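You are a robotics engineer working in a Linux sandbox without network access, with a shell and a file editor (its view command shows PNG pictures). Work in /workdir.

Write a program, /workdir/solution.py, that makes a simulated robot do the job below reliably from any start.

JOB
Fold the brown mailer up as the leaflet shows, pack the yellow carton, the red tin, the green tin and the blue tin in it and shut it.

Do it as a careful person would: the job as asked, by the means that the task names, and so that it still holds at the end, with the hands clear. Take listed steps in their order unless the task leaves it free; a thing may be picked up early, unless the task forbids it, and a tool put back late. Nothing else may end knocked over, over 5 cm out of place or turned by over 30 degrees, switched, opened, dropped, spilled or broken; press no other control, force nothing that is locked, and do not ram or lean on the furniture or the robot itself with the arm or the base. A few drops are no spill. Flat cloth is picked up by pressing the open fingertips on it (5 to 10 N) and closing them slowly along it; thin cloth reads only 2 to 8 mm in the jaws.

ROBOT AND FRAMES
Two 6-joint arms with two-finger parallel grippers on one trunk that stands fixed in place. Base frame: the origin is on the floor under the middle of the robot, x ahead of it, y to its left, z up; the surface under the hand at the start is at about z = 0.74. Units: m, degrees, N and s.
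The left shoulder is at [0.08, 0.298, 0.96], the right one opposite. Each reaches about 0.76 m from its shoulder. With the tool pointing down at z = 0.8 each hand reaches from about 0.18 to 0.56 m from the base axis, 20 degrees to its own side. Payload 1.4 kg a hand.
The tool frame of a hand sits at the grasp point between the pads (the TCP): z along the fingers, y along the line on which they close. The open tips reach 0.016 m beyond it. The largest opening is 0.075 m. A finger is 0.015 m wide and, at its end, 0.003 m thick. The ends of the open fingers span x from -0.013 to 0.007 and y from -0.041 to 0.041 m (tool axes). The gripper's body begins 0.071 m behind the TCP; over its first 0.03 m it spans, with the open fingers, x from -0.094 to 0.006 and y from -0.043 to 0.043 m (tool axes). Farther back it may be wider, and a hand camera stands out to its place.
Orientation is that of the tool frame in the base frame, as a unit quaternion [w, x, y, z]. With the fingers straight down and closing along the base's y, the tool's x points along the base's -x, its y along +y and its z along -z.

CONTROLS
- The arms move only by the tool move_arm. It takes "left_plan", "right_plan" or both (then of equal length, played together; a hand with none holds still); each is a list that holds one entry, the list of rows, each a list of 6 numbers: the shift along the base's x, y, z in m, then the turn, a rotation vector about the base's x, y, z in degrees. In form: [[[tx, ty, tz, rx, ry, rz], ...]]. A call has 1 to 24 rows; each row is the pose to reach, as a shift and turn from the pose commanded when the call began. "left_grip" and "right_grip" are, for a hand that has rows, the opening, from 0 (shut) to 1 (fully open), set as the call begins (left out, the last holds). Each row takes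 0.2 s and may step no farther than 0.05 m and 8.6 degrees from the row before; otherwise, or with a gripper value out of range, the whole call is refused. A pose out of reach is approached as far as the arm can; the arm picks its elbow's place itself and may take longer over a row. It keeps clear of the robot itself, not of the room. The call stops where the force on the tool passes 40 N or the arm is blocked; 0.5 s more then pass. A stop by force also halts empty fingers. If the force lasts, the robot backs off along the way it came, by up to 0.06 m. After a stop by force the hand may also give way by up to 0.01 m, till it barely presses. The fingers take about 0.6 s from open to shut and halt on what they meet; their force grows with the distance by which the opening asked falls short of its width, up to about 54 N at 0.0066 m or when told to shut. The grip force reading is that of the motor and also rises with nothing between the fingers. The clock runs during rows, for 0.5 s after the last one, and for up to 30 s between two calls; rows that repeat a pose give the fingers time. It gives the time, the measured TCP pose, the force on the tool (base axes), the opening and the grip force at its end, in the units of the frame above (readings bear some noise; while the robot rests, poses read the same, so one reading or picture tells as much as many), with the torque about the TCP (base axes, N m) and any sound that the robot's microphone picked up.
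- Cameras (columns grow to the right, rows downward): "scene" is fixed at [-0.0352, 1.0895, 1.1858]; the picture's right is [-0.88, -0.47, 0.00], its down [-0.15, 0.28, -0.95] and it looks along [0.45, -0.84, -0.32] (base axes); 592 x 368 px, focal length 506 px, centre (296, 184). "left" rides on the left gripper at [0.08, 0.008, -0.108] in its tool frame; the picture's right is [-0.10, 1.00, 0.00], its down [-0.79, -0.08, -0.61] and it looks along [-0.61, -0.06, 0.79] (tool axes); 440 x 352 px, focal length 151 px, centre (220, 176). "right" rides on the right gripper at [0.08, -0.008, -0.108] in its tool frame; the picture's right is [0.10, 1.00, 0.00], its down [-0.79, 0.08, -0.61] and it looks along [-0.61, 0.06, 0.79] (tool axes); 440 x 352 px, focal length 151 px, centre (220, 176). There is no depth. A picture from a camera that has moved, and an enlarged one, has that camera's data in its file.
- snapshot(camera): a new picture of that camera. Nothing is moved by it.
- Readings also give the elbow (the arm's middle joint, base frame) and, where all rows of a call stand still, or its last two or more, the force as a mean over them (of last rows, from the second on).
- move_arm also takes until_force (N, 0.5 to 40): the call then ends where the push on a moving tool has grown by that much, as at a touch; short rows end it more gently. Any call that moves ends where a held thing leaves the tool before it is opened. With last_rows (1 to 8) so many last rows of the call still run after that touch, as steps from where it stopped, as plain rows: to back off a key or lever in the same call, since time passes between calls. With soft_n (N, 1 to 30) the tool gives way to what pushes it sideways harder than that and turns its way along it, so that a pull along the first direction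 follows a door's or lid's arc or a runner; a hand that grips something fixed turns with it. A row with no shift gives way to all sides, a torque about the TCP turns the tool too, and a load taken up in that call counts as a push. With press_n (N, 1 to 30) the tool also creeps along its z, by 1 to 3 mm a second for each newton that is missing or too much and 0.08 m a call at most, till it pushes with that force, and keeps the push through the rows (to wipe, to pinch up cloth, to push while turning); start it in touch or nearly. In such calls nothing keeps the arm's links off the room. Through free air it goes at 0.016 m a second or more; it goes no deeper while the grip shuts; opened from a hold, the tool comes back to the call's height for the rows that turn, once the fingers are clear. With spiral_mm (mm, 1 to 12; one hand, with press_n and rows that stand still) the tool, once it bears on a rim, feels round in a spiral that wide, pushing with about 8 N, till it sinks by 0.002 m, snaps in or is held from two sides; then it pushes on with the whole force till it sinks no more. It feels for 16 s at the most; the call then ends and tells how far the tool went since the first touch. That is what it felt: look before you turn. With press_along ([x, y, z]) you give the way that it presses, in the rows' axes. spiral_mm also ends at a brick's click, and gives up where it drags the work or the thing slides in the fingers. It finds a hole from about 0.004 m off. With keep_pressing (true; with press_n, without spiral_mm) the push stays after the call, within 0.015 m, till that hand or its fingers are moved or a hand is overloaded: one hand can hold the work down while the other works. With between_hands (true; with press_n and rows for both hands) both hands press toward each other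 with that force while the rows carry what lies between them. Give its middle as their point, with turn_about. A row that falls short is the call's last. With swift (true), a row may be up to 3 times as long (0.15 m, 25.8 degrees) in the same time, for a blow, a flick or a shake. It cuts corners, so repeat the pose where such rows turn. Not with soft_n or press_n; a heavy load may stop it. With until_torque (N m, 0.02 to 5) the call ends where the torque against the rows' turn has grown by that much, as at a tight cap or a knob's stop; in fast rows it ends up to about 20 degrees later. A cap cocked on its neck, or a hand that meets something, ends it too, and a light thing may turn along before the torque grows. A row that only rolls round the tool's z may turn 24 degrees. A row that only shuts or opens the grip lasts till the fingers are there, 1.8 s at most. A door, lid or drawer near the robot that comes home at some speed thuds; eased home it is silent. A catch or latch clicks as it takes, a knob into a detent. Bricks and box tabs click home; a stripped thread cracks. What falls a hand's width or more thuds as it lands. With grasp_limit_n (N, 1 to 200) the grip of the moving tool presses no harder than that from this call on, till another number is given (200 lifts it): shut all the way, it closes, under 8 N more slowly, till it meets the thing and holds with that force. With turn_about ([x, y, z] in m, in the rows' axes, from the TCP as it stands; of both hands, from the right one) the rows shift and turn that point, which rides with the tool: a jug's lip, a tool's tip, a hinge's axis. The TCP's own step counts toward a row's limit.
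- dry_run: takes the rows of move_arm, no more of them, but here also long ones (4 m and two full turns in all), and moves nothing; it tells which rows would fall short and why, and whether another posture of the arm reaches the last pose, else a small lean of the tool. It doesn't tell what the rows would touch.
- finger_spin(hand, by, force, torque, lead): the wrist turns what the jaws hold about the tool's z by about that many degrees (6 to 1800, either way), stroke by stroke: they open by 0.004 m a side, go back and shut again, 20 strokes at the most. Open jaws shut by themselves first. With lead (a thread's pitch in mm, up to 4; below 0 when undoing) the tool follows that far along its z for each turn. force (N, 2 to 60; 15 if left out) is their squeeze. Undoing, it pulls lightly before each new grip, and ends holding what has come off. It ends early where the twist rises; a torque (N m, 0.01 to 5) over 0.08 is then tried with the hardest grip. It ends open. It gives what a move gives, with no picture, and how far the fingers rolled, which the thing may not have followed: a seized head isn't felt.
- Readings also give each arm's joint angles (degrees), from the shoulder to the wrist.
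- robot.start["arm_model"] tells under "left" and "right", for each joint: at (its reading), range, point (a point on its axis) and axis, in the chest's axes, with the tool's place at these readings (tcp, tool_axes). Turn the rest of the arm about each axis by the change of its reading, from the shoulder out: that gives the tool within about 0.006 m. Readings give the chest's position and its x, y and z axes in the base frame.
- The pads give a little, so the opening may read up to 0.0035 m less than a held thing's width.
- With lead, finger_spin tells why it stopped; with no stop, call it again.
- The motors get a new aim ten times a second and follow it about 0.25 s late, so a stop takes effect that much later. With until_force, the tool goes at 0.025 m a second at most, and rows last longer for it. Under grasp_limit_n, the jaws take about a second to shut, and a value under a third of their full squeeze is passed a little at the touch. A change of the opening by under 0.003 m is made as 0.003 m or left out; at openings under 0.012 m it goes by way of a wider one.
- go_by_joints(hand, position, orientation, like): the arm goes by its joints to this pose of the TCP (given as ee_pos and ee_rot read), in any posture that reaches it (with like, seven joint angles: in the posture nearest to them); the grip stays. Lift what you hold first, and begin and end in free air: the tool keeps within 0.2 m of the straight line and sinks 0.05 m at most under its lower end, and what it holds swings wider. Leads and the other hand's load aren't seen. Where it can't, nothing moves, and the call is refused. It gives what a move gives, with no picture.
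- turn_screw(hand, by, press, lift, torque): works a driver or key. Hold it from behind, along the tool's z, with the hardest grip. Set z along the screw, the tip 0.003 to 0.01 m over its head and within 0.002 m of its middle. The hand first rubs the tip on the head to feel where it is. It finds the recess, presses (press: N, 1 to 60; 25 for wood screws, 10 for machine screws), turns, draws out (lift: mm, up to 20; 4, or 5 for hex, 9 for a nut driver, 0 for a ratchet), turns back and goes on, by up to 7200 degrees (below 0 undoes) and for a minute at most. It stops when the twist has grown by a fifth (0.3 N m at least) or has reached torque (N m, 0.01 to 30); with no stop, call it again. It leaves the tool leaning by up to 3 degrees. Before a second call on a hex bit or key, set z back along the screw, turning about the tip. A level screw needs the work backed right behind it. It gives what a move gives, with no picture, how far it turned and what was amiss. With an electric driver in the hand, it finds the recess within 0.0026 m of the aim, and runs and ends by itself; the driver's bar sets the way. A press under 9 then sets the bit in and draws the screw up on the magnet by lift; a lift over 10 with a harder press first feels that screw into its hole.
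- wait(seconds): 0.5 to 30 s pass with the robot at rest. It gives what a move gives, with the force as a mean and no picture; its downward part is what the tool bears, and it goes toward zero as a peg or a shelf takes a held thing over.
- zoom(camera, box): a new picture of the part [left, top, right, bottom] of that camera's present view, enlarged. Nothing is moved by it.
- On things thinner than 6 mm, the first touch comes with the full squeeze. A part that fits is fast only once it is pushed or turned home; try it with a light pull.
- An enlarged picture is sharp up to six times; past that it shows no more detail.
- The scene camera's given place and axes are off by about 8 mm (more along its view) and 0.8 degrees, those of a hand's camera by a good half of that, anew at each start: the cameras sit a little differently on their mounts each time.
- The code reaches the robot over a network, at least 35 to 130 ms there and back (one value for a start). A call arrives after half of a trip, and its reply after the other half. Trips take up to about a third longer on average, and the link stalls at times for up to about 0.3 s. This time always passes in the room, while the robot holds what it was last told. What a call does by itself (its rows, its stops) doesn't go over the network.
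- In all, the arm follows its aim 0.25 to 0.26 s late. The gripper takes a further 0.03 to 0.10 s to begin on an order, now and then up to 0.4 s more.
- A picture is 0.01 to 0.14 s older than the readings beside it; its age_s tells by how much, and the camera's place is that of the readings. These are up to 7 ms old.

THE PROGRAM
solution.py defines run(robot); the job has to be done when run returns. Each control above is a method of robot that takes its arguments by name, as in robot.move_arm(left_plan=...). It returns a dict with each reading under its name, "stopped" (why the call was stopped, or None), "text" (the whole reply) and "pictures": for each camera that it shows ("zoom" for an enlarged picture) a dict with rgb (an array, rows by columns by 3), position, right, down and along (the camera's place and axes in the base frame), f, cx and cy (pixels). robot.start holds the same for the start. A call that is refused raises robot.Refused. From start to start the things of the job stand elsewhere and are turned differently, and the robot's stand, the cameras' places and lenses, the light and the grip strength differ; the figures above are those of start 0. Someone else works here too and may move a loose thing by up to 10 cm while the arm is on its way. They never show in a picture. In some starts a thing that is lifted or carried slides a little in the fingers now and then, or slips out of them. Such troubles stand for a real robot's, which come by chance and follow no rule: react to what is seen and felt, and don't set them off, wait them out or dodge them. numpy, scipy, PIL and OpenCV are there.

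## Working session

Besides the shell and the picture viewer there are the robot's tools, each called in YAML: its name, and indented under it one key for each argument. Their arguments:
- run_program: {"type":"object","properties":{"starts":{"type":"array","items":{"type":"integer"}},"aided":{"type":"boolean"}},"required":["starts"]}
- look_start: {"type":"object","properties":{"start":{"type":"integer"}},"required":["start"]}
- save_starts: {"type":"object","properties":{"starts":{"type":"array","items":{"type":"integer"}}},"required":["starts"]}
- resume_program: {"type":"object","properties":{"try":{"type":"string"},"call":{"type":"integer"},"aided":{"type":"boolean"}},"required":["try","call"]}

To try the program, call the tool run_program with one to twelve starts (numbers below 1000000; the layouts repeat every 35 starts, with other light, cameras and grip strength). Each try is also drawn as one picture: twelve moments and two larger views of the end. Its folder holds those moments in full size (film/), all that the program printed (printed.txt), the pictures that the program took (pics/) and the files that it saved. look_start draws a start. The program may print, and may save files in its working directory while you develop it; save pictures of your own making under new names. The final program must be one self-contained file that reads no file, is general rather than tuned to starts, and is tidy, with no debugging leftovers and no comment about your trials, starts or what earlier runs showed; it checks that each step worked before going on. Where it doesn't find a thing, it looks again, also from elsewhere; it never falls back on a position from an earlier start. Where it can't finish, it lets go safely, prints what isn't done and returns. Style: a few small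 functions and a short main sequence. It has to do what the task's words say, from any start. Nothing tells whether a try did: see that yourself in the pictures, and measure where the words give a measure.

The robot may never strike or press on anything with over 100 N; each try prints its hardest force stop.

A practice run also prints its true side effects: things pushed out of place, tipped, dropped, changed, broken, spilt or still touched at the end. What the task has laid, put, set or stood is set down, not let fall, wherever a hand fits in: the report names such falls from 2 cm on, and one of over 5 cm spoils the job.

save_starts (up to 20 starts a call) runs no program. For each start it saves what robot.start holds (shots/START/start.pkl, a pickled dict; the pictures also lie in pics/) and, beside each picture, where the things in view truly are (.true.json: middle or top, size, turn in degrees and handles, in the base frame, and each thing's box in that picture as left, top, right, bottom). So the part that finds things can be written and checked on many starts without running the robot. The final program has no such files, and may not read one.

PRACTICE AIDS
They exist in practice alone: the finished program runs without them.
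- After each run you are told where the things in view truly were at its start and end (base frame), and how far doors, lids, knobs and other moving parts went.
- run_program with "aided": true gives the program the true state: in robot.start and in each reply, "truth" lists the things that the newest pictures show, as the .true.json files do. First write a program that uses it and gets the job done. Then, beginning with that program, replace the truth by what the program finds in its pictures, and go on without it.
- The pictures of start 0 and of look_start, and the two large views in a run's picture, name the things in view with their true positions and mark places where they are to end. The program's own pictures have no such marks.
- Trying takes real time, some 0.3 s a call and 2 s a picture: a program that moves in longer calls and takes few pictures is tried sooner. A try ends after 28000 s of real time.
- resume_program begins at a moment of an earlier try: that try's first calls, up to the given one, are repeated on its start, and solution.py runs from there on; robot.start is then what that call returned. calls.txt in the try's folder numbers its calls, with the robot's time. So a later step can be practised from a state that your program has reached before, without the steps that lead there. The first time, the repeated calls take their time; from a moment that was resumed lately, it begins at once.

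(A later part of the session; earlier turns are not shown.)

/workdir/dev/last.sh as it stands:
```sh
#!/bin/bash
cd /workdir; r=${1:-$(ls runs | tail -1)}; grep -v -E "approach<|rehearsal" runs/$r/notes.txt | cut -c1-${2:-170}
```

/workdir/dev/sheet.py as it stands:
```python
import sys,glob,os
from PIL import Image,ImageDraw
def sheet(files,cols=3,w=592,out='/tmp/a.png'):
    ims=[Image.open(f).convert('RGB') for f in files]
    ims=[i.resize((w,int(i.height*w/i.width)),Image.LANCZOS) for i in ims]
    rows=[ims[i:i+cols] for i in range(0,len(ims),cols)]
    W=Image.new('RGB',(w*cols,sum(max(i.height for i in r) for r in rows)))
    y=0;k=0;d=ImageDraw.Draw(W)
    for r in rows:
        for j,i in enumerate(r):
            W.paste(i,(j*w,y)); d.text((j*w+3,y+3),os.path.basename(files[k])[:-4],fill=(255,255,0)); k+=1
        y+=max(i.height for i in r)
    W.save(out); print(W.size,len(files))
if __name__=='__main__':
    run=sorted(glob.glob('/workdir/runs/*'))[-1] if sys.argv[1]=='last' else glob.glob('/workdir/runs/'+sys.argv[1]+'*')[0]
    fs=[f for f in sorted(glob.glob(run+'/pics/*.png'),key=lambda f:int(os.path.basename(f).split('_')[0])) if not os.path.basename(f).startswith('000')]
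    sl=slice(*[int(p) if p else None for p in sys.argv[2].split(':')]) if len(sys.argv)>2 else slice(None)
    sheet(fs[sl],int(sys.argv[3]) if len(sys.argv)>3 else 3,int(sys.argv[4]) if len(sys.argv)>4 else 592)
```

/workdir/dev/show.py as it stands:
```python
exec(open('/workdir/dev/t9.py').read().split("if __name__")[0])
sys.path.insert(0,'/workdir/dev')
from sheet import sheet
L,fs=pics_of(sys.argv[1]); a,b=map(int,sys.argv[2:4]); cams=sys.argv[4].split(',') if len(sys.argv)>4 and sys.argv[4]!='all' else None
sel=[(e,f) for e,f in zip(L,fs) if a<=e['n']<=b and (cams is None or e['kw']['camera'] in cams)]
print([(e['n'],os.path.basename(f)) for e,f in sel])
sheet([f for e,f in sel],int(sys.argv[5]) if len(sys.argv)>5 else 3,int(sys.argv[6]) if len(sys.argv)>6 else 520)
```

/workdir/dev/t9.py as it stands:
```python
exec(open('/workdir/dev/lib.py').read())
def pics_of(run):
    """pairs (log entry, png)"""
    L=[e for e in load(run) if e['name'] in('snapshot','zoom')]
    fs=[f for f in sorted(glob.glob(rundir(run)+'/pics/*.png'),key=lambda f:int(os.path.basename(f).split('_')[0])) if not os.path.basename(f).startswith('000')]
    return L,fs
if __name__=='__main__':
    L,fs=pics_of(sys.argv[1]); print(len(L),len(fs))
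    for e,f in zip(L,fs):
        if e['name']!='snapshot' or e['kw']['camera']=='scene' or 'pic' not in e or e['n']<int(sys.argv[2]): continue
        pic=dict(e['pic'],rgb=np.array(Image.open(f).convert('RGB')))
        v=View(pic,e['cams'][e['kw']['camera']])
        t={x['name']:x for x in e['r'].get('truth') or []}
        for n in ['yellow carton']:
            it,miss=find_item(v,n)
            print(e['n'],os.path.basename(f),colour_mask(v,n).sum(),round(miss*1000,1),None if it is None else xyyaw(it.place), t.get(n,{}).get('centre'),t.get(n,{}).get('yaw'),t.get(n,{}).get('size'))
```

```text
truly, parts that move: brown mailer left wall top turns from 90 (shut) to 0 (open) degrees: 0 at the start, -0.4 to 94.6 on the way, 90.5 at the end; brown mailer left inner wall turns from 90 (shut) to 0 (open) degrees: 0 at the start, 0 to 107.3 on the way, 88.9 at the end; brown mailer left outer wall turns from 90 (shut) to 0 (open) degrees: 0 at the start, -0.2 to 91 on the way, 89.6 at the end; brown mailer left back ear turns from 90 (shut) to 0 (open) degrees: 0 at the start, -29.2 to 154 on the way, 89.6 at the end; brown mailer right back ear turns from 90 (shut) to 0 (open) degrees: 0 at the start, -29.2 to 155.8 on the way, 89.6 at the end; brown mailer left front ear turns from 90 (shut) to 0 (open) degrees: -0 at the start, -52.8 to 150.1 on the way, 89.6 at the end; brown mailer right outer wall turns from 90 (shut) to 0 (open) degrees: 0 at the start, -0.3 to 90.4 on the way, 89.6 at the end; brown mailer right lid wing turns from 90 (shut) to 0 (open) degrees: 0 at the start, -23.9 to 156.9 on the way, 93 at the end
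!!! NOT DONE shut the lid 1325
!!! NOT DONE shut the lid 1351
!!! NOT DONE shut the lid 1377
!!! NOT DONE shut the lid 1405
!!! NOT DONE shut the lid 1433
!!! NOT DONE shut the lid 1461
Stopped, as the hands did not manage to shut the lid. Not done: shutting it.
!!! back_off 1461 Failed('the hands did not manage to shut the lid')
end 1463 real 2135 cpu 208

start 17: the program ran to its end; ended at 2218 s after 1294 calls; force stops 0; side effects: none; picture: runs/085_start17/film.png
truly, at the start (base frame, m): brown mailer middle [0.324, -0.134, 0.741], turned -82.0 degrees; yellow carton middle [0.546, -0.324, 0.751], turned -52.0 degrees; brown mailer inside top [0.328, -0.134, 0.743], turned -82.0 degrees; red tin middle [0.237, 0.205, 0.75], turned -14.0 degrees; green tin middle [0.452, 0.162, 0.75], turned -14.0 degrees; blue tin middle [0.4, -0.45, 0.75], turned -133.0 degrees; brown mailer left wall top middle [0.299, 0.036, 0.741], turned to 0.0 degrees (shut 90.0, open 0.0); brown mailer left inner wall middle [0.294, 0.071, 0.741], turned to 0.0 degrees (shut 90.0, open 0.0); brown mailer left outer wall middle [0.304, 0.0, 0.741], turned to 0.0 degrees (shut 90.0, open 0.0); brown mailer left front ear middle [0.211, -0.021, 0.741], turned to -0.0 degrees (shut 90.0, open 0.0); brown mailer left back ear middle [0.399, 0.007, 0.741], turned to 0.0 degrees (shut 90.0, open 0.0); brown mailer front wall middle [0.229, -0.148, 0.741], turned to 0.0 degrees (shut 90.0, open 0.0); brown mailer back wall middle [0.419, -0.12, 0.741], turned to -0.0 degrees (shut 90.0, open 0.0); brown mailer left lid wing middle [0.497, 0.009, 0.741], turned to 0.0 degrees (shut 90.0, open 0.0); brown mailer right inner wall middle [0.354, -0.339, 0.741], turned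 to 0.0 degrees (shut 90.0, open 0.0); brown mailer lid middle [0.513, -0.106, 0.741], turned to -0.0 degrees (shut 90.0, open 0.0)
truly, at the end (base frame, m): brown mailer middle [0.368, -0.041, 0.741], turned -130.0 degrees; brown mailer right wall top middle [0.303, -0.117, 0.806], turned to 92.2 degrees (shut 90.0, open 0.0); brown mailer left wall top middle [0.432, 0.035, 0.806], turned to 91.8 degrees (shut 90.0, open 0.0); brown mailer right lid wing middle [0.308, -0.111, 0.78], turned to 91.4 degrees (shut 90.0, open 0.0); brown mailer right outer wall middle [0.3, -0.12, 0.774], turned to 89.6 degrees (shut 90.0, open 0.0); brown mailer right inner wall middle [0.305, -0.114, 0.774], turned to 87.2 degrees (shut 90.0, open 0.0); brown mailer left lid wing middle [0.425, 0.026, 0.78], turned to 99.7 degrees (shut 90.0, open 0.0); brown mailer left outer wall middle [0.435, 0.038, 0.774], turned to 89.6 degrees (shut 90.0, open 0.0); brown mailer back wall middle [0.416, -0.082, 0.774], turned to 91.1 degrees (shut 90.0, open 0.0); brown mailer lid middle [0.368, -0.041, 0.804], turned to 91.0 degrees (shut 90.0, open 0.0); brown mailer left inner wall middle [0.43, 0.032, 0.774], turned to 87.6 degrees (shut 90.0, open 0.0); brown mailer front wall middle [0.318, 0.001, 0.774], turned to 89.2 degrees (shut 90.0, open 0.0); brown mailer tuck flap middle [0.321, -0.001, 0.773], turned to 88.6 degrees (shut 90.0, open 0.0); leaflet middle [0.69, 0.266, 0.873], turned -89.0 degrees
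truly, parts that move: brown mailer left wall top turns from 90 (shut) to 0 (open) degrees: 0 at the start, -0.5 to 99.1 on the way, 91.8 at the end; brown mailer left inner wall turns from 90 (shut) to 0 (open) degrees: 0 at the start, 0 to 110.1 on the way, 87.6 at the end; brown mailer left outer wall turns from 90 (shut) to 0 (open) degrees: 0 at the start, -0.2 to 90.4 on the way, 89.6 at the end; brown mailer left front ear turns from 90 (shut) to 0 (open) degrees: -0 at the start, -42.5 to 151.3 on the way, 89.6 at the end; brown mailer left back ear turns from 90 (shut) to 0 (open) degrees: 0 at the start, -46.4 to 152.5 on the way, 89.6 at the end; brown mailer front wall turns from 90 (shut) to 0 (open) degrees: 0 at the start, 0 to 150.4 on the way, 89.2 at the end; brown mailer back wall turns from 90 (shut) to 0 (open) degrees: -0 at the start, -0.3 to 152.4 on the way, 91.1 at the end; brown mailer left lid wing turns from 90 (shut) to 0 (open) degrees: 0 at the start, 0 to 167.5 on the way, 99.7 at the end
STOP 741 stopped in row 3 (left hand): the held thing left the tool; the commanded pose is
!!! withdraw left Failed('the mailer keeps moving')
!!! NOT DONE turn in the right front ear 808
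end 1294 real 1740 cpu 147
```

```bash
cd /workdir; dev/last.sh 085_start16 150 | grep -A40 "fold the tuck" | grep -v "withdraw" | cut -c1-150 | head -40; grep -E "^(12[6-9][0-9]|130[0-2]) " runs/085_start16/trace.txt | cut -c1-90,140-200 | tail -32
```

```text
== 1182 fold the tuck left 7/2  (real 1764, waited 1394)
   [1199] take<do [ 398.5 -103.8    0.1] err [ -9.5 -10.8  -0.9] n373 s0.001 
   [1220] inspect<do [ 399.4 -104.5    0.2] err [ -8.6 -11.5  -0.8] n1041 s0.005 lid=-1(-3) tuck=60(60) LW=89(101) RW=91(93)
== 1220 bring [360. -30. -40.]  (real 1825, waited 1453)
   [1234] take<pull [ 399.3 -104.    -0.2] err [ -9.7 -11.   -1.2] n419 s0.007 
   [1243] inspect<bring [364.1 -31.6 -39.9] err [-8.9 -8.6 -0.9] n905 s0.003 LW=89(100)
== 1243 shut the lid right 8  (real 1849, waited 1475)
   [1271] inspect<do [378.1 -41.7 -40.4] err [-7.9 -9.7 -0.4] n950 s0.003 lid=57(55) tuck=48(48) LW=89(100) RW=93(93)
   !!! NOT DONE shut the lid 1271
== 1271 shut the lid right 11  (real 1891, waited 1516)
   [1299] inspect<do [394.6 -55.3 -41.5] err [-9.4 -9.3 -0.5] n1029 s0.003 lid=57(55) tuck=48(48) LW=89(100) RW=88(93)
   !!! NOT DONE shut the lid 1299
== 1299 bring [360. -70. -40.]  (real 1934, waited 1557)
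== 1299 shut the lid right 10  (real 1935, waited 1557)
   [1325] inspect<do [410.3 -68.9 -41.5] err [-8.7 -9.9 -0.5] n920 s0.003 lid=57 tuck=48(48) LW=89(100) RW=93(93)
   !!! NOT DONE shut the lid 1325
== 1325 bring [360. -30. -50.]  (real 1966, waited 1587)
== 1325 shut the lid right 11  (real 1966, waited 1587)
   [1351] inspect<do [428.1 -81.8 -38.6] err [-8.9 -9.8 -0.6] n1008 s0.004 lid=57(55) tuck=49(48) LW=89(100) RW=87(93)
   !!! NOT DONE shut the lid 1351
== 1351 bring [340. -30. -40.]  (real 1996, waited 1616)
== 1351 shut the lid right 10  (real 1997, waited 1616)
   [1377] inspect<do [445.2 -90.7 -34.5] err [-8.8 -9.7 -0.5] n1091 s0.003 lid=57(55) tuck=48(48) LW=89(98) RW=88(93)
   !!! NOT DONE shut the lid 1377
== 1377 bring [380. -30. -40.]  (real 2028, waited 1646)
== 1377 shut the lid right 11  (real 2028, waited 1646)
   [1405] inspect<do [ 463.4 -104.5  -34.7] err [ -8.6 -10.5  -0.7] n1092 s0.003 lid=57(55) tuck=48(48) LW=89(97) RW=87(93)
   !!! NOT DONE shut the lid 1405
== 1405 bring [360. -30. -30.]  (real 2066, waited 1682)
== 1405 shut the lid right 10  (real 2066, waited 1682)
   [1433] inspect<do [ 482.2 -116.1  -34.3] err [ -9.8 -10.1  -0.3] n1067 s0.003 lid=57(55) tuck=48(48) LW=89(96) RW=88(93)
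   !!! NOT DONE shut the lid 1433
== 1433 bring [360. -70. -50.]  (real 2099, waited 1713)
== 1433 shut the lid right 8  (real 2099, waited 1713)
   [1461] inspect<do [ 499.4 -124.6  -30.3] err [ -9.6 -10.6  -0.3] n1019 s0.003 lid=57(55) tuck=48(48) LW=89(95) RW=88(93)
   !!! NOT DONE shut the lid 1461
Stopped, as the hands did not manage to shut the lid. Not done: shutting it.
   !!! back_off 1461 Failed('the hands did not manage to shut the lid')
== end 1463 real 2135 waited 1747 cpu 208
1260 r n6 tip[-39.    2.6  84.6] miss[ 2.9  1.  -0.8] F[-1.8 -1.6 -0.7] gap 49.2 lead[ 0.1
1261 r n5 tip[-42.1   3.   87.9] miss[3.5 0.8 1.4] F[3.3 3.9 1.1] gap 52.2 lead[-0.  -0.3 
1262 r n3 tip[-45.1   2.7  81. ] miss[4.  0.1 1.8] F[-0.6 -0.7  2.7] gap 56.3 lead[-0.  -0
1263 r n3 tip[-45.6   2.4  76.7] miss[3.7 0.  3.9] F[ 0.3 -1.6 10. ] gap 56.2 lead[ 0.1 -0
1264 r n3 tip[-46.1   1.8  74.3] miss[ 2.9 -0.1  1.6] F[-0.5 -0.9 16.1] gap 56.1 lead[ 0. 
1266 r n5 tip[-44.9   4.  133.4] miss[ 2.4  1.  -0.8] F[ 0.   0.9 -2.1] gap 56.2 lead[0. 0
1267 l n8 tip[-72.2 191.3 237.6] miss[-2.9  3.1  1.8] F[-6.   1.  -2.9] gap 30.2 lead[0. 0
1268 r n10 tip[  88.  -145.5  243.8] miss[ 1.7  1.2 -0.8] F[3.7 0.7 2.6] gap 56.2 lead[0. 
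1272 l n8 tip[-310.3  196.7  223.3] miss[-1.2  0.2 -0.7] F[2.  0.5 2.8] gap 30.2 lead[0. 0
1273 r n11 tip[-38.2  -5.7 172.3] miss[2.4 4.1 1.4] F[ 0.4 -0.5  0.1] gap 75.0 lead[0. 0. 
1277 r n4 tip[-39.5  -3.  151.3] miss[1.8 2.5 1.9] F[-2.1 -1.6  0.7] gap 75.0 lead[0. 0. 0
1278 r n2 tip[-39.5  -4.3 150.5] miss[1.  1.4 1.1] F[2.6 1.4 1. ] gap 75.0 lead[ 0.  -0.3 
1279 r n2 tip[-39.   -4.5 149.7] miss[1.1 0.9 0.3] F[5.  3.8 0.4] gap 75.0 lead[ 0.  -0.3 
1280 r n2 tip[-39.3  -4.7 149.5] miss[0.8 0.9 0.1] F[5.  3.9 0.8] gap 75.0 lead[ 0.1 -0.4 
1281 r n7 tip[-42.4   0.  123. ] miss[-0.5  0.6  0.9] F[-0.8 -1.4  2.5] gap 75.0 lead[ 0.1
1282 r n3 tip[-41.7  -0.6 118.8] miss[-0.1 -0.5  1.8] F[1.3 0.8 2.3] gap 72.1 lead[ 0.1 -0
1283 r n6 tip[-37.5   2.2 109.6] miss[-0.5  3.4  1.8] F[1.  0.5 2.5] gap 58.0 lead[ 0.1 -0
1284 r n4 tip[-32.3   0.6 106.5] miss[-1.7  2.4  1.5] F[-0.6 -1.7  1.6] gap 49.1 lead[-0. 
1285 r n2 tip[-31.8   0.8 105.6] miss[-1.2  2.3  0.6] F[-2.8 -4.   0.8] gap 49.1 lead[-0. 
1286 r n3 tip[-32.6   1.6  98.9] miss[ 0.2  2.  -0.7] F[-2.5 -2.7  1.3] gap 49.1 lead[-0. 
1287 r n6 tip[-37.4   0.8  82.2] miss[0.  1.1 1.4] F[-0.6 -1.3  3.2] gap 49.0 lead[ 0.  -0
1288 r n6 tip[-39.7   1.4  85.1] miss[ 1.7  0.4 -0.3] F[0.2 1.4 0.3] gap 49.1 lead[ 0.  -0
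1289 r n5 tip[-42.9   1.7  86.8] miss[2.3 0.3 0.3] F[2.7 2.  0.1] gap 52.1 lead[-0.1 -0.4 
1290 r n3 tip[-46.7   1.6  81. ] miss[2.1 0.4 1.8] F[-3.  -3.3  1. ] gap 56.1 lead[-0.  -0
1291 r n3 tip[-46.4   1.2  76.5] miss[ 2.5 -0.4  3.8] F[0.5 1.  7.3] gap 56.1 lead[-0.1 -0
1292 r n3 tip[-46.4   0.5  74.3] miss[ 2.1 -0.9  1.6] F[-0.2 -0.1 13.1] gap 56.0 lead[ 0. 
1294 r n5 tip[-46.1   4.2 132.9] miss[ 2.7  2.7 -1.4] F[ 4.2  3.7 -1.2] gap 56.1 lead[0. 0
1295 l n10 tip[-126.    92.   236.7] miss[-0.   3.  -1.2] F[ 2.4 -1.2  2. ] gap 30.2 lead[
1296 r n13 tip[  54.6 -142.7  245.3] miss[ 2.5  1.6 -0.2] F[3.  0.3 1.7] gap 56.1 lead[0. 
1300 l n10 tip[-334.   192.2  224.6] miss[0.9 0.8 0.6] F[-2.7 -0.7 -2.1] gap 30.2 lead[0. 
1301 r n13 tip[-38.3   3.7 173.8] miss[1.5 3.6 1.6] F[-6.  -4.6 -1.5] gap 75.0 lead[0. 0. 
```

```bash
cd /workdir && grep -E "^(124[4-9]|125[0-9]|126[0-4]) " runs/085_start16/trace.txt | cut -c1-80; dev/last.sh 085_start16 150 | grep -A3 "fold the left wing"; python3 dev/show.py 085_start16 1240 1272 all 3 500
```

```text
1244 l n12 tip[-290.9  202.5  223.5] miss[ 0.2  1.1 -0.5] F[1.  0.2 0.9] gap 30.
1245 r n13 tip[109.9 -13.6 227.5] miss[ 6.9  2.9 -1.7] F[-8.1  0.  -2.3] gap 72.
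1249 r n4 tip[ 94.5  -9.2 211.4] miss[ 2.   1.5 -1.9] F[8.  0.5 1.6] gap 72.1 le
1250 r n2 tip[ 94.8  -9.6 211.8] miss[ 1.9  0.9 -1.5] F[ 3.2 -0.3 -0.7] gap 72.1
1251 r n2 tip[ 94.5  -9.4 212.7] miss[ 1.8  1.3 -0.5] F[ 5.   0.2 -0.7] gap 72.1
1252 r n2 tip[ 94.5  -9.4 212.8] miss[ 1.8  1.3 -0.4] F[4.7 0.1 0. ] gap 72.1 le
1253 r n7 tip[ 77.3  -0.9 192.7] miss[-1.2  0.1 -0.3] F[7.5 0.5 1. ] gap 72.1 le
1254 r n16 tip[ 12.6   1.8 169.7] miss[1.5 1.2 1.7] F[ 4.1 -0.3  1.6] gap 68.1 l
1255 r n5 tip[  6.5   2.1 160.8] miss[-0.8  3.4  2. ] F[5.1 0.8 2.6] gap 58.2 le
1256 r n4 tip[  6.4   2.2 156.7] miss[-3.1  5.3  3.5] F[3.6 2.  3.4] gap 49.4 le
1257 r n9 tip[-16.3   3.3 131.4] miss[0.5 3.9 1.3] F[3.5 2.9 3.4] gap 49.2 lead[
1258 r n9 tip[-32.5   2.7 101.8] miss[0.9 2.7 2.2] F[0.7 1.4 2.9] gap 49.2 lead[
1259 r n6 tip[-37.6   1.6  83.3] miss[0.4 1.8 2.4] F[-1.2  0.9  2.5] gap 49.3 le
1260 r n6 tip[-39.    2.6  84.6] miss[ 2.9  1.  -0.8] F[-1.8 -1.6 -0.7] gap 49.2
1261 r n5 tip[-42.1   3.   87.9] miss[3.5 0.8 1.4] F[3.3 3.9 1.1] gap 52.2 lead[
1262 r n3 tip[-45.1   2.7  81. ] miss[4.  0.1 1.8] F[-0.6 -0.7  2.7] gap 56.3 le
1263 r n3 tip[-45.6   2.4  76.7] miss[3.7 0.  3.9] F[ 0.3 -1.6 10. ] gap 56.2 le
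1264 r n3 tip[-46.1   1.8  74.3] miss[ 2.9 -0.1  1.6] F[-0.5 -0.9 16.1] gap 56.1
== 1095 fold the left wing left 8/5  (real 1623, waited 1256)
   [1112] take<do [ 397.5 -100.8    0.4] err [-10.5  -9.8  -0.6] n451 s0.007 
   [1138] inspect<do [ 396.9 -104.4   -0.6] err [-10.1 -10.4  -0.6] n819 s0.005 LW=92(101) RW=-3(-2)
== 1138 fold the right wing right 12/5  (real 1698, waited 1329)
[(1241, '1309_left.png'), (1242, '1310_right.png'), (1243, '1311_zoom.png'), (1246, '1314_left.png'), (1247, '1315_right.png'), (1248, '1316_zoom.png'), (1269, '1338_left.png'), (1270, '1339_right.png'), (1271, '1340_zoom.png')]
(1500, 1200) 9
```

View /tmp/a.png

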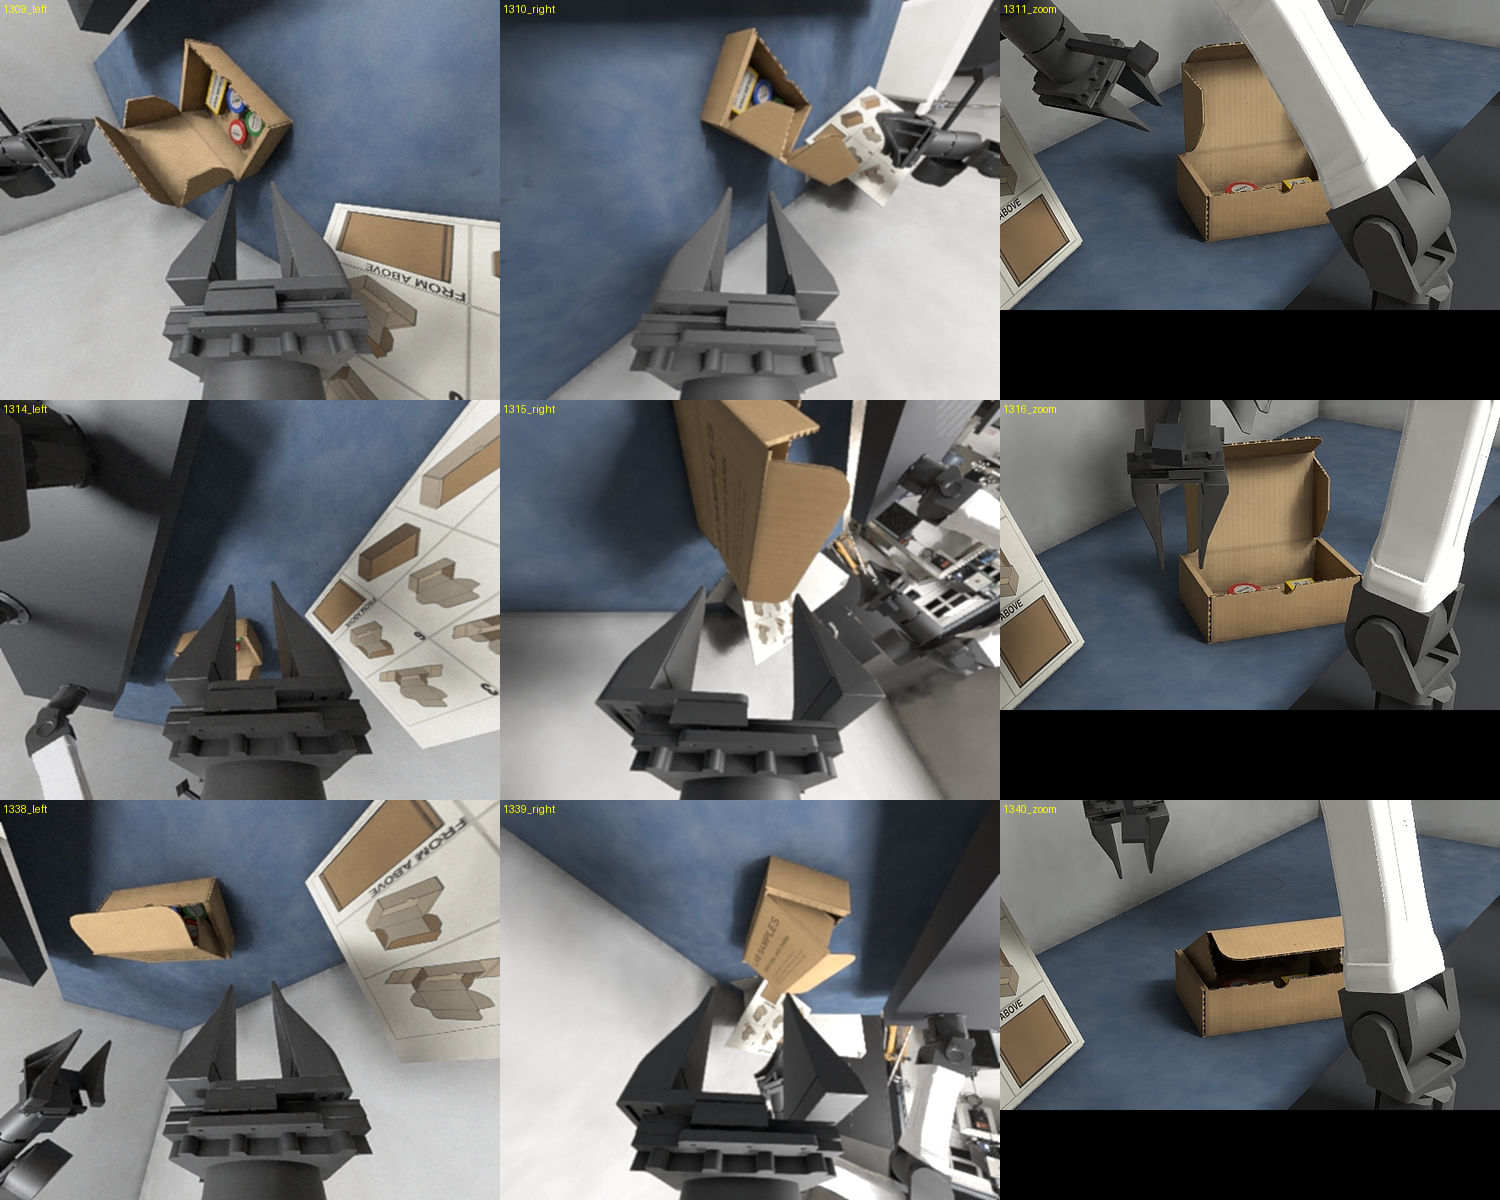

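```bash
cd /workdir && dev/last.sh 085_start13 150 | grep -v -E "located|plan |eye" | sed 's/(real.*//' | sed -n 8,75p | cut -c1-140
```

```text
== 99 move yellow carton [ 551.7 -123.5   25.5] -> [ 460. -520.    0.]  
   [133] inspect<bring [266.9  82.6 -12.2] err [-3.1  1.6 -0.2] n775 s0.001 
   [169] inspect<bring [377.3 -71.7 -37.6] err [-2.7  2.3  0.4] n966 s0.003 
   [201] inspect<bring [ 391.4 -100.1  -41.2] err [-2.6  1.9 -0.2] n952 s0.002 
== 201 pry up the right wing right 4  
   [227] inspect<do [ 391.7 -101.8  -41.3] err [-2.3  2.2 -0.3] n974 s0.003 RW=13(14)
== 227 pry up the front right 11  
   [252] inspect<do [ 390.5 -101.7  -41.6] err [-1.5  0.3  0.4] n919 s0.002 front=5 RW=13(14)
   !!! NOT DONE pry up the front 252
== 252 pry up the front right 8  
   [277] inspect<do [ 388.6 -100.8  -41.7] err [-2.4  1.2  0.3] n886 s0.002 front=19(22) RW=13(14)
== 277 fold up the front wall left 6/9  
   STOP 305 stopped in row 2 (right hand): the force on the tool passed its limit at 40 N (the readings are from after the stop); the comman
   !!! withdraw left Failed('a hand bumped into something')
   [314] inspect<do [ 393.9 -103.4  -43.9] err [-1.1 -0.4  0.1] n1042 s0.002 front=78(78) LFE=-9(-8) RFE=-9(-8) RW=13(14)
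   !!! NOT DONE fold up the front wall 314
== 314 lift the lid right 12/8  
   [348] inspect<do [ 399.2 -104.5  -42. ] err [-1.8  1.5 -0. ] n767 s0.001 back=48 lid=2(1) RW=23(26)
== 348 fold up the back wall right 12/5  
   [385] inspect<do [392.7 -97.2 -44.4] err [-1.3  0.8  0.6] n795 s0.002 back=88(89) LBE=-16 LW=-1(0) RBE=-15(-16) RW=21(21)
== 385 straighten the right wing right 10/8  
   [420] inspect<do [394.  -99.1 -44.2] err [-1.   0.9 -0.2] n850 s0.001 LW=-1(0) RW=-1(-2)
== 420 bring [390. -70.   1.]  
   [455] inspect<bring [387.9 -69.8  -3.3] err [-2.1  1.2 -0.3] n770 s0.002 
   [491] inspect<bring [388.8 -71.4  -1.3] err [-2.2  1.6 -0.3] n780 s0.003 
== 491 pry up the left inner left 7  
   [518] inspect<do [388.3 -71.3  -1.3] err [-2.7 -0.3 -0.3] n764 s0.002 LW=-1(0) LI=9(14) RW=-2(-2)
   !!! NOT DONE pry up the left inner 518
== 518 pry up the left inner left 7  
   [545] inspect<do [389.3 -68.4  -0.6] err [-2.7  0.6  0.4] n736 s0.002 LW=-1(0) LI=22(24) RW=-2(-2)
== 545 pry up the right inner right 7  
   STOP 561 stopped in row 3 (right hand): the force on the tool passed its limit at 43 N (the readings are from after the stop); the comman
   !!! withdraw right Failed('a hand bumped into something')
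   [569] inspect<do [388.9 -70.6  -0.7] err [-3.1  0.4  0.3] n731 s0.002 LW=-1(0) RW=-2(-2) RI=2(1)
   !!! NOT DONE pry up the right inner 569
== 569 pry up the right inner right 7  
   [594] inspect<do [388.6 -71.7  -0.7] err [-2.4  0.3  0.3] n710 s0.003 LW=-2(0) RW=-3(-2) RI=13(14)
== 594 turn in the left back ear left 5/8  
   [629] inspect<do [389.2 -69.7  -0.7] err [-2.8  1.3  0.3] n745 s0.003 back=79 LBE=90(93) LW=-1(0) RW=-3(-2)
== 629 turn in the left front ear left 9/8  
   [663] inspect<do [389.4 -70.6  -0.7] err [-2.6  1.4  0.3] n786 s0.002 front=70 LFE=91(91) LW=-2(0) LI=19(24) RW=-3(-2)
== 663 turn in the right back ear right 5/6  
   [698] inspect<do [389.4 -70.5  -0.6] err [-2.6  1.5  0.4] n787 s0.003 back=78 LW=-0(0) LI=20(24) RBE=88(92) RW=-2(-2)
== 698 turn in the right front ear right 8/10  
   [736] inspect<do [388.7 -70.6  -0.7] err [-2.3  0.4  0.3] n714 s0.002 front=69 LW=-1(0) LI=20(24) RFE=90(91) RW=-2(-2)
== 736 draw the end walls upright right 12  
   [759] inspect<do [387.8 -70.2  -1. ] err [-2.2  0.8 -0. ] n777 s0.002 front=77 back=84 LW=-0(0) LI=19(24) RW=-2(-2)
   !!! NOT DONE draw the end walls upright 759
== 759 draw the end walls upright right 10  
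   [782] inspect<do [386.8 -71.3  -1.2] err [-2.2 -0.3 -0.2] n732 s0.003 front=77 back=89 LW=-0(0) RW=-2(-2)
   !!! NOT DONE draw the end walls upright 782
== 782 draw the end walls upright right 8  
   [806] inspect<do [387.8 -70.   -1. ] err [-2.2  1.   0. ] n779 s0.002 front=77 back=89 LW=-0(0) LI=19(24) RW=-2(-2)
   !!! NOT DONE draw the end walls upright 806
== 806 draw the end walls upright right 9  
   [829] inspect<do [384.5 -71.5  -1.9] err [-2.5  0.5  0.1] n769 s0.003 front=77 back=90 LW=-2(0) LI=18(24) RW=-3(-2)
   !!! NOT DONE draw the end walls upright 829
== 829 bring [390. -70.   1.]  
== 829 draw the end walls upright right 7  
   [852] inspect<do [384.  -71.1  -1.9] err [-3.   0.9  0.1] n750 s0.003 front=77 back=90 LW=-1(0) LI=19(24) RW=-2(-2)
   !!! NOT DONE draw the end walls upright 852
== 852 draw the end walls upright right 7  
   [875] inspect<do [379.4 -72.1  -3.2] err [-2.6 -0.1 -0.2] n761 s0.002 front=77 back=87 LW=-1(0) LI=19(24) RBE=83(88) RW=-2(-2)
   !!! NOT DONE draw the end walls upright 875
== 875 bring [ 390. -110.    1.]  
   [908] inspect<bring [ 392.1 -105.8    0.3] err [-1.9  1.2  0.3] n782 s0.002 
== 908 draw the end walls upright right 9  
   [931] inspect<do [ 388.6 -106.2   -0.5] err [-2.4  0.8  0.5] n754 s0.002 front=77 back=88 LW=-2(0) RW=-3(-2)
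```

```bash
cd /workdir && dev/last.sh 085_start14 170 | grep -v -E "located|plan |eye" | sed 's/(real.*//' | sed -n '2,4p;30,82p' | cut -c1-160
```

```text
     [ 0.4 -0.3  0.4 -0.  -0.1 -2.1 -1.3  0.1 -1.2  0.6 -0.2 -0.1 -3.4 -0.4  4.3 -0.  -0.1  0.1] [-4.6 -1.2  4.6] 
     [-0.4  0.3  0.6  1.2 -0.7  1.5  1.3 -0.1 -1.6 -0.6 -0.7 -0.1 -5.4 -2.3  3.9 -0.  -0.   0. ] [-6.6 -2.3  5.3]
== 61 calibrated leaflet [592.4 252.6   2. ] table [165. 805.]  
   [420] inspect<do [391.2 -98.3 -42.3] err [-4.8 -1.3 -0.3] n906 s0.003 back=88(89) LBE=-16 LW=0(0) RBE=-17(-18) RW=20(19)
== 420 straighten the right wing right 11/7  
   [451] inspect<do [ 391.8 -100.   -42.3] err [-3.2 -2.  -0.3] n846 s0.002 LW=-1(0) RW=-1(-2)
== 451 bring [390. -70.   1.]  
   [483] inspect<bring [399.3 -75.9  -5.1] err [-3.7 -1.9 -0.1] n816 s0.003 
   [516] inspect<bring [392.2 -70.2   0.2] err [-3.8 -2.2  0.2] n849 s0.003 
== 516 pry up the left inner left 7  
   [542] inspect<do [391.7 -68.4   0.1] err [-4.3 -2.4  0.1] n816 s0.003 LW=-0(0) LI=10 RW=-1(-2)
   !!! NOT DONE pry up the left inner 542
== 542 pry up the left inner left 5  
   [569] inspect<do [391.5 -65.3   0.1] err [-3.5 -1.3  0.1] n823 s0.004 LW=-0(0) LI=20(25) RW=-1(-2)
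== 569 pry up the right inner right 7  
   [594] inspect<do [391.2 -66.9   0.1] err [-3.8 -0.9  0.1] n802 s0.004 LW=-0(0) LI=21(25) RW=-1(-2) RI=12(14)
== 594 turn in the left back ear left 5/8  
   [627] inspect<do [391.1 -66.9   0.1] err [-3.9 -0.9  0.1] n844 s0.004 back=77 LBE=89(87) LW=-1(0) LI=20(25) RW=-1(-2)
== 627 turn in the left front ear left 9/5  
   [660] inspect<do [391.3 -67.3  -0.1] err [-3.7 -1.3 -0.1] n819 s0.004 front=85 LFE=90(90) LW=-0(0) RW=-2(-2)
== 660 turn in the right back ear right 4/7  
   [696] inspect<do [391.1 -67.3   0.1] err [-3.9 -1.3  0.1] n835 s0.004 back=77 LW=-1(0) LI=20(25) RBE=91 RW=-2(-2)
== 696 turn in the right front ear right 8/3  
   [730] inspect<do [391.5 -67.8  -0. ] err [-3.5 -1.8 -0. ] n752 s0.004 front=76 LW=-1(0) LI=19(25) RFE=96(88) RW=-1(-2)
== 730 draw the end walls upright right 12  
   [751] inspect<do [391.7 -67.7  -0.4] err [-4.3 -2.7 -0.4] n836 s0.006 front=87 back=85 LW=-2(0) LI=18(25) RFE=97(81) RW=-2(-2)
== 751 raise the left side left 6/2  
   [788] inspect<do [391.5 -67.1  -0.4] err [-3.5 -2.1 -0.4] n817 s0.003 LW=-1(0) LO=4(6) LT=14(-1) LI=15(28) RFE=96(81) RW=-2(-2)
   !!! NOT DONE raise the left side 788
== 788 draw the end walls upright right 12  
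   [809] inspect<do [398.5 -60.8  -7.4] err [-4.5 -0.8 -0.4] n842 s0.004 front=90 back=85 LW=-1(0) LT=15(-1) LI=16(28) RBE=83(78) RW=-3(-2)
== 809 raise the left side left 5/2  
   [846] inspect<do [399.  -59.7  -7.4] err [-4.  -0.7 -0.4] n831 s0.003 LBE=83(87) LW=-0(0) LO=9 LT=18(-1) LI=15(27) RFE=95(80) RW=-2(-2)
   !!! NOT DONE raise the left side 846
== 846 draw the end walls upright right 12  
   [869] inspect<do [400.5 -58.3  -8.4] err [-4.5 -0.3 -0.4] n844 s0.005 front=87 back=86 LBE=83(87) LW=-0(0) LT=19(-1) LI=13(27) RFE=94(78) RW=-2(-2)
== 869 raise the left side left 0/5  
   [904] inspect<do [400.3 -59.8  -8.5] err [-4.7 -1.8 -0.5] n814 s0.003 LBE=83(87) LW=-1(0) LO=45(47) LT=39(2) LI=30(68) RW=-2(-2)
== 904 roll over the left side left -1/5  
   STOP 929 stopped in row 2 (left hand): the held thing left the tool; the commanded pose is now the measured one shove<roll_side<do
   [959] inspect<do [399.9 -58.9  -8.6] err [-4.1 -0.9 -0.6] n763 s0.003 front=85 back=87 LFE=90 LBE=90 LW=1(0) LO=51 LT=69(33) LI=40(78) RFE=92(78) RW=-2(-2)
   !!! NOT DONE roll over the left side 959
== 959 roll over the left side left -1/4  
   [1014] inspect<do [399.8 -59.3  -8.6] err [-3.2 -0.3 -0.6] n800 s0.003 front=84 back=87 LFE=90(89) LBE=90(87) LW=0(0) LO=51(49) LT=83(33) LI=25(78) RW=-2(-2)
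   !!! NOT DONE roll over the left side 1014
== 1014 roll over the left side left -4/4  
   [1067] inspect<do [401.4 -58.3  -8.5] err [-3.6 -1.3 -0.5] n786 s0.003 front=85 back=87 LFE=90(89) LBE=90(87) LW=1(0) LO=52(50) LT=72(34) LI=40(78) RW=-1(-2)
   !!! NOT DONE roll over the left side 1067
== 1067 roll over the left side left -3/3  
   [1121] inspect<do [401.5 -56.7  -8.6] err [-3.5  0.3 -0.6] n777 s0.003 front=83 back=87 LFE=90(90) LBE=90(87) LW=1(0) LO=56(52) LT=72(34) LI=40(78) RW=-2(-2)
   !!! NOT DONE roll over the left side 1121
== 1121 bring [390. -70.   1.]  
   STOP 1145 stopped in row 3 (left hand): the force on the tool passed its limit at 40 N (the readings are from after the stop); the commanded drag<bring<attem
   !!! back_off 1145 Failed('a hand bumped into something')
   !!! withdraw left Failed('a hand bumped into something')
   !!! withdraw right Failed('a hand bumped into something')
```

```bash
cd /workdir && grep -E "^(29[4-9]|30[0-6]) " runs/085_start13/trace.txt | cut -c1-85; echo;  grep -E "^(35[2-9]) " runs/085_start6/trace.txt | cut -c1-85; echo; grep -E "^(75[2-9]|7[67][0-9]|78[0-3]) " runs/085_start14/trace.txt | awk '{print substr($0,1,85), $NF}'; dev/last.sh 085_start14 | grep -E "STOP 7|REACH"
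```

```text
294 l n2 tip[-132.3   75.3   13.6] miss[ 0.9 -0.3  0.6] F[ 1.1 -0.6 -3.5] gap 0.0 lea
295 l n2 tip[-132.8   75.1   13.9] miss[ 0.4 -0.2  1. ] F[-0.8 -0.1 -0.9] gap 0.0 lea
296 l n5 tip[-117.6   75.9    6.8] miss[0.8 0.5 1.9] F[-2.8  2.4  2.8] gap 0.0 lead[ 
297 l n2 tip[-115.3   75.8   15. ] miss[-0.9  1.7 -0.8] F[-0.9  0.7 -4.9] gap 0.0 lea
298 l n3 tip[-109.4   75.6   23.7] miss[-5.4  5.4 -5.9] F[-2.6  1.6 -4.3] gap 0.0 lea
299 l n3 tip[-93.7  75.7  36.9] miss[-2.6  3.2 -3.6] F[-3.3  2.9 -3.9] gap 0.0 lead[-
300 l n2 tip[-84.9  76.3  41.1] miss[-5.   6.1 -5. ] F[-7.1  6.  -1.6] gap 0.0 lead[-
301 l n2 tip[-60.2  75.4  50.7] miss[ 2.  -1.2  2.5] F[-4.6  3.3 -0.2] gap 0.0 lead[-
302 l n2 tip[-42.5  74.9  51.1] miss[ 4.  -3.7  5.4] F[-6.5  6.3  1.6] gap 0.0 lead[-
303 l n2 tip[-29.9  74.6  42.2] miss[ 3.9 -3.9  3.5] F[-4.9  3.7  3.2] gap 0.0 lead[ 
304 l n2 tip[-25.2  74.4  36.1] miss[ 1.3 -2.   5.3] F[-8.2  8.3  8.6] gap 0.0 lead[ 
306 r n2 tip[41.6 -0.9  1.5] miss[ 0.6 -1.6 -3.2] F[ 1.  -3.8 25.2] gap 74.5 lead[-0.
306 l n2 tip[-17.   76.4  34.6] miss[ 0.1 -0.1  0.1] F[-0.6 -1.2  2.8] gap 0.0 lead[0

352 l n3 tip[-94.6  76.1  34.9] miss[-2.6  3.7 -5.3] F[-5.3  3.1 -3.2] gap 0.0 lead[ 
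353 l n2 tip[-84.4  76.   41.8] miss[-4.6  5.3 -4.2] F[-5.   3.3 -5.6] gap 0.0 lead[ 
354 l n2 tip[-60.9  75.7  52.5] miss[ 1.8 -0.6  4.3] F[-5.9  5.4  1.7] gap 0.0 lead[ 
355 l n2 tip[-42.5  74.9  49.7] miss[ 4.1 -4.   4. ] F[-7.6  5.6  0.5] gap 0.0 lead[ 
356 l n2 tip[-31.4  74.7  42.3] miss[ 2.9 -2.9  3.7] F[-6.   7.1  2.2] gap 0.0 lead[-
357 l n2 tip[-25.1  74.9  35.2] miss[ 1.6 -1.7  4.4] F[-8.6  6.8  7.8] gap 0.0 lead[ 
359 r n2 tip[40.9 -2.7  0.6] miss[-1.  -2.5 -3.6] F[ 3.4 -3.8 22.9] gap 74.7 lead[-0.
359 l n2 tip[-18.5  75.9  33.4] miss[-0.  -0.1  0.1] F[ 0.5 -1.5  3. ] gap 0.0 lead[0

752 l n10 tip[-123.9  374.2  223.9] miss[-0.3 -1.8 -0.1] F[-0.4 -0.5 -1.7] gap 44.8 l travel<park<do
754 r n26 tip[ -0.5 -32.4  40.2] miss[-0.6 -2.3  2.7] F[0.  0.4 1.8] gap 45.0 lead[0. travel<approach<take
758 r n4 tip[ -0.6 -31.5  17. ] miss[-0.7 -1.5  1.5] F[ 1.5 -0.1  0.9] gap 45.0 lead[ approach<take<do
759 r n2 tip[  0.7 -30.7  15.2] miss[ 0.7 -0.7 -0.3] F[-2.4  0.   0.7] gap 45.0 lead[ settle<approach<take
760 r n2 tip[ -1.  -30.2  14.8] miss[-1.  -0.2 -0.7] F[-2.4 -1.8 -1.9] gap 45.0 lead[ settle<approach<take
761 r n2 tip[  1.2 -29.5  15.8] miss[1.2 0.5 0.2] F[-1.4 -0.6  0.3] gap 45.0 lead[ 0. settle<approach<take
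762 r n4 tip[ -2.7 -29.8   6.3] miss[-2.6  0.2 -0.1] F[ 0.  -1.8  2.7] gap 45.0 lead[ press_down<take<do
763 r n2 tip[ -2.6 -30.6   5.9] miss[-2.5 -0.5 -1.5] F[-0.4 -0.9  4.4] gap 45.0 lead[ press_down<take<do
764 r n2 tip[ -3.4 -31.6   4.4] miss[-3.3 -1.5 -1.4] F[ 1.1 -0.7 12.2] gap 45.0 lead[ press_down<take<do
765 r n2 tip[ -5.7 -32.5   2.7] miss[-5.5 -2.5 -3.1] F[-2.2 -1.6 19.9] gap 45.0 lead[ press_down<take<do
766 l n14 tip[-25.2 243.8  34.9] miss[-0.6  1.4 -0.4] F[-1.9 -0.5  2.9] gap 0.0 lead[ travel<approach<raise_side
767 l n4 tip[-25.7 243.8  13.8] miss[-0.6  0.4  0.5] F[-0.1 -0.6  1.9] gap 0.0 lead[0 approach<raise_side<do
768 l n7 tip[-25.8 224.4   3.6] miss[-0.7  1.  -1.7] F[ 2.8  1.9 -2.4] gap 0.0 lead[0 raise_side<do<attempt
769 l n5 tip[-26. 220.  31.] miss[-0.9  2.  -2.5] F[ 4.   1.3 -2.9] gap 0.0 lead[0. 0 shove<raise_side<do
770 l n6 tip[-24.3 199.6  63.6] miss[ 0.7 -0.2  0.1] F[ 4.5  1.5 -2.7] gap 0.0 lead[  shove<raise_side<do
771 l n8 tip[-26.7 163.7  99.1] miss[-1.6 -1.   0.6] F[-0.1  2.2 -2.5] gap 0.0 lead[  shove<raise_side<do
772 l n8 tip[-25.2 112.4 117.5] miss[-0.1 -1.4  1.5] F[ 0.4 -0.2 -2.6] gap 0.0 lead[- shove<raise_side<do
773 l n14 tip[-24.3 176.7  40.6] miss[0.6 0.9 1. ] F[-3.4 -0.4  2. ] gap 0.0 lead[-0. shove<raise_side<do
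774 l n7 tip[-25.8 144.4  70.7] miss[-0.7 -0.8 -0.8] F[ 0.3 -0.3 -2. ] gap 0.0 lead[- shove<raise_side<do
775 l n6 tip[-25.5 114.7  81.6] miss[-0.5  0.1 -0.4] F[-0.1 -0.5 -2.5] gap 0.0 lead[- shove<raise_side<do
776 l n4 tip[-23.6  96.3  83.3] miss[ 1.4 -1.8  1.2] F[-1.3  0.3 -1.1] gap 0.0 lead[  shove<raise_side<do
777 l n2 tip[-28.4  96.4  76. ] miss[-3.3  2.6 -3.3] F[-2.6  1.6  0.6] gap 0.0 lead[  shove<raise_side<do
778 l n3 tip[-31.4 101.9  67.4] miss[-6.  12.1 -7.3] F[-3.7  2.9  0.1] gap 0.0 lead[- shove<raise_side<do
779 l n3 tip[-32.8 103.2  62. ] miss[-7.4 16.  -6.5] F[-3.6  3.4  0.2] gap 0.0 lead[  shove<raise_side<do
780 l n2 tip[-30.7 101.5  60. ] miss[-5.3 14.7 -3.8] F[-2.2  3.   1. ] gap 0.0 lead[  shove<raise_side<do
782 l n11 tip[-29.4 161.1  99.6] miss[ 1.2 -0.4 -0.4] F[ 3.4 -2.  -2.7] gap 0.0 lead[ raise_side<do<attempt
783 r n7 tip[-17.  -79.6  67.5] miss[-0.6 -2.  -0.3] F[ 2.5  1.8 -2.6] gap 45.0 lead[ let_go<leave<do
```

```bash
cd /workdir && cat dev/rolls.py; python3 dev/rolls.py 12 084_start2 084_start3 084_start12 084_start8 2>&1 | cut -c1-220
```

```text
import sys,re,glob
for d in sorted(sum([glob.glob(f'/workdir/runs/{r}*') for r in sys.argv[2:]],[])):
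    L=open(d+'/notes.txt').read().split('\n'); T={int(l.split()[0]):l for l in open(d+'/trace.txt')}; blocks=[]
    for l in L:
        if l.startswith('=='): blocks.append([l])
        elif blocks: blocks[-1].append(l)
    k=0
    for b in blocks:
        if re.search('raise the|roll over|draw the',b[0]):
            k+=1
            if k>int(sys.argv[1]): break
            S='L' if 'left side' in b[0] else 'R'; g=lambda l,n:(re.findall(r'\b'+n+r'=(-?\d+)',l) or ['?'])[0]; out=[]
            for l in b[1:]:
                if 'earpress' in l: out.append(f"EP[f{g(l,'front')} b{g(l,'back')}]")
                elif 'peek' in l: out.append(f"{g(l,S+'O')}/{g(l,S+'T')}/{g(l,S+'I')}")
                elif 'click' in l: out.append('CLICK'+l.split()[1])
                elif 'STOP' in l: out.append('STOP')
                elif 'NOT DONE' in l: out.append('FAIL')
            pk=[l for l in b if 'peek' in l and 'earpress' not in l]
            if pk: out.append('f'+','.join(g(l,'front') for l in pk[-2:])+' b'+','.join(g(l,'back') for l in pk[-2:])+f" e{g(pk[-1],S+'FE')},{g(pk[-1],S+'BE')}")
            if 'roll' in b[0] and pk:
                n=int(re.findall(r'\[(\d+)\]',pk[-1])[0]); out.append('gap '+','.join(re.findall(r'gap (\S+)',T.get(n+i,'gap ?'))[0] for i in (1,2)))
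            print(d.split('/')[-1][:12].replace('start',''),b[0].split()[1],b[0].split()[2][:4],S,*(out[3:] if 'rais' in b[0] else out))
084_12 756 draw R
084_12 778 rais L 68/8/31 32/?/18 56/?/18 80/?/18 90/6/23 90/17/35 90/40/36 87/82/32 88/93/31 f91,91 b84,85 e90,90
084_12 829 roll L 64/69/22 75/70/23 88/66/22 90/80/26 90/93/29 90/96/40 90/98/52 90/98/61 90/85/79 90/71/103 90/74/106 90/74/106 CLICK872 90/81/99 90/81/99 f90,90 b88,88 e90,90 gap 30.4,30.4
084_12 950 rais R ?/9/35 32/?/20 57/?/20 82/?/20 90/8/26 90/19/37 90/44/37 90/67/21 88/98/30 f90,90 b88,88 e90,90
084_12 1000 roll R 66/68/23 75/70/24 86/69/24 90/77/26 89/92/31 90/99/38 90/99/51 90/99/61 90/93/69 89/76/94 90/79/101 90/79/101 CLICK1043 90/82/99 90/84/96 f89,89 b?,? e90,90 gap 29.7,30.0
084_2 707 draw R
084_2 727 rais L 64/9/37 30/?/21 56/?/21 78/2/21 90/5/24 90/13/38 90/34/45 81/74/38 83/75/37 f91,91 b84,84 e90,91
084_2 775 roll L 70/60/28 78/61/29 90/59/28 90/72/35 90/84/38 90/95/42 90/97/53 90/98/62 90/89/74 89/74/98 90/76/104 90/76/105 90/78/102 CLICK818 90/81/100 f86,86 b86,87 e90,90 gap 30.5,30.5
084_2 897 rais R ?/9/36 31/?/20 56/?/20 79/?/20 90/6/25 90/14/36 90/49/36 85/85/32 85/85/33 f88,88 b?,? e91,?
084_2 946 roll R 67/64/25 76/68/27 88/66/26 90/76/29 90/88/34 89/98/38 89/98/53 89/98/63 90/84/81 90/71/105 90/76/105 90/75/105 90/78/102 CLICK990 90/81/99 f90,90 b?,? e90,90 gap 30.0,30.5
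084_3 660 draw R
084_3 681 rais L 64/10/37 30/?/20 55/?/20 79/2/20 90/3/21 90/12/36 90/32/44 79/74/35 82/75/33 f90,90 b84,84 e89,93
084_3 727 roll L 67/62/28 76/61/29 88/59/28 90/72/32 90/83/37 90/95/40 90/98/53 90/98/63 90/90/73 89/73/100 90/78/102 90/78/102 CLICK765 90/80/100 90/84/97 f86,86 b86,88 e90,90 gap 29.7,30.0
084_3 847 rais R ?/9/37 30/?/21 57/?/21 80/2/21 90/5/24 90/13/38 90/35/42 84/81/36 84/82/36 f88,88 b88,88 e89,92
084_3 899 roll R 67/63/26 74/66/28 84/66/28 82/78/32 84/64/63 STOP 87/77/64 88/83/66 89/93/70 89/88/76 90/72/103 90/73/108 90/72/108 90/77/103 90/80/101 CLICK958 f89,88 b?,? e90,90 gap 30.4,30.4
084_8 678 draw R
084_8 699 rais L 66/9/35 31/?/20 56/?/20 79/?/20 90/6/25 90/14/38 90/40/42 79/75/34 89/75/33 f91,91 b84,86 e91,106
084_8 746 roll L 69/60/27 79/61/28 89/60/28 90/72/32 90/85/36 90/94/42 90/96/53 90/96/65 90/91/72 89/72/101 90/73/107 90/73/107 90/77/103 CLICK789 90/81/99 f85,85 b87,87 e90,90 gap 29.2,29.6
084_8 869 rais R ?/8/30 33/?/18 59/?/18 82/?/18 90/10/27 90/24/35 90/45/34 88/86/30 88/96/29 f88,88 b88,88 e91,91
084_8 919 roll R 66/70/21 76/70/22 89/68/21 90/80/24 90/95/29 90/99/36 90/99/51 90/99/61 90/97/64 89/77/94 90/73/107 90/73/107 90/80/101 CLICK967 90/82/98 f90,90 b?,? e90,90 gap 29.2,29.6
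```

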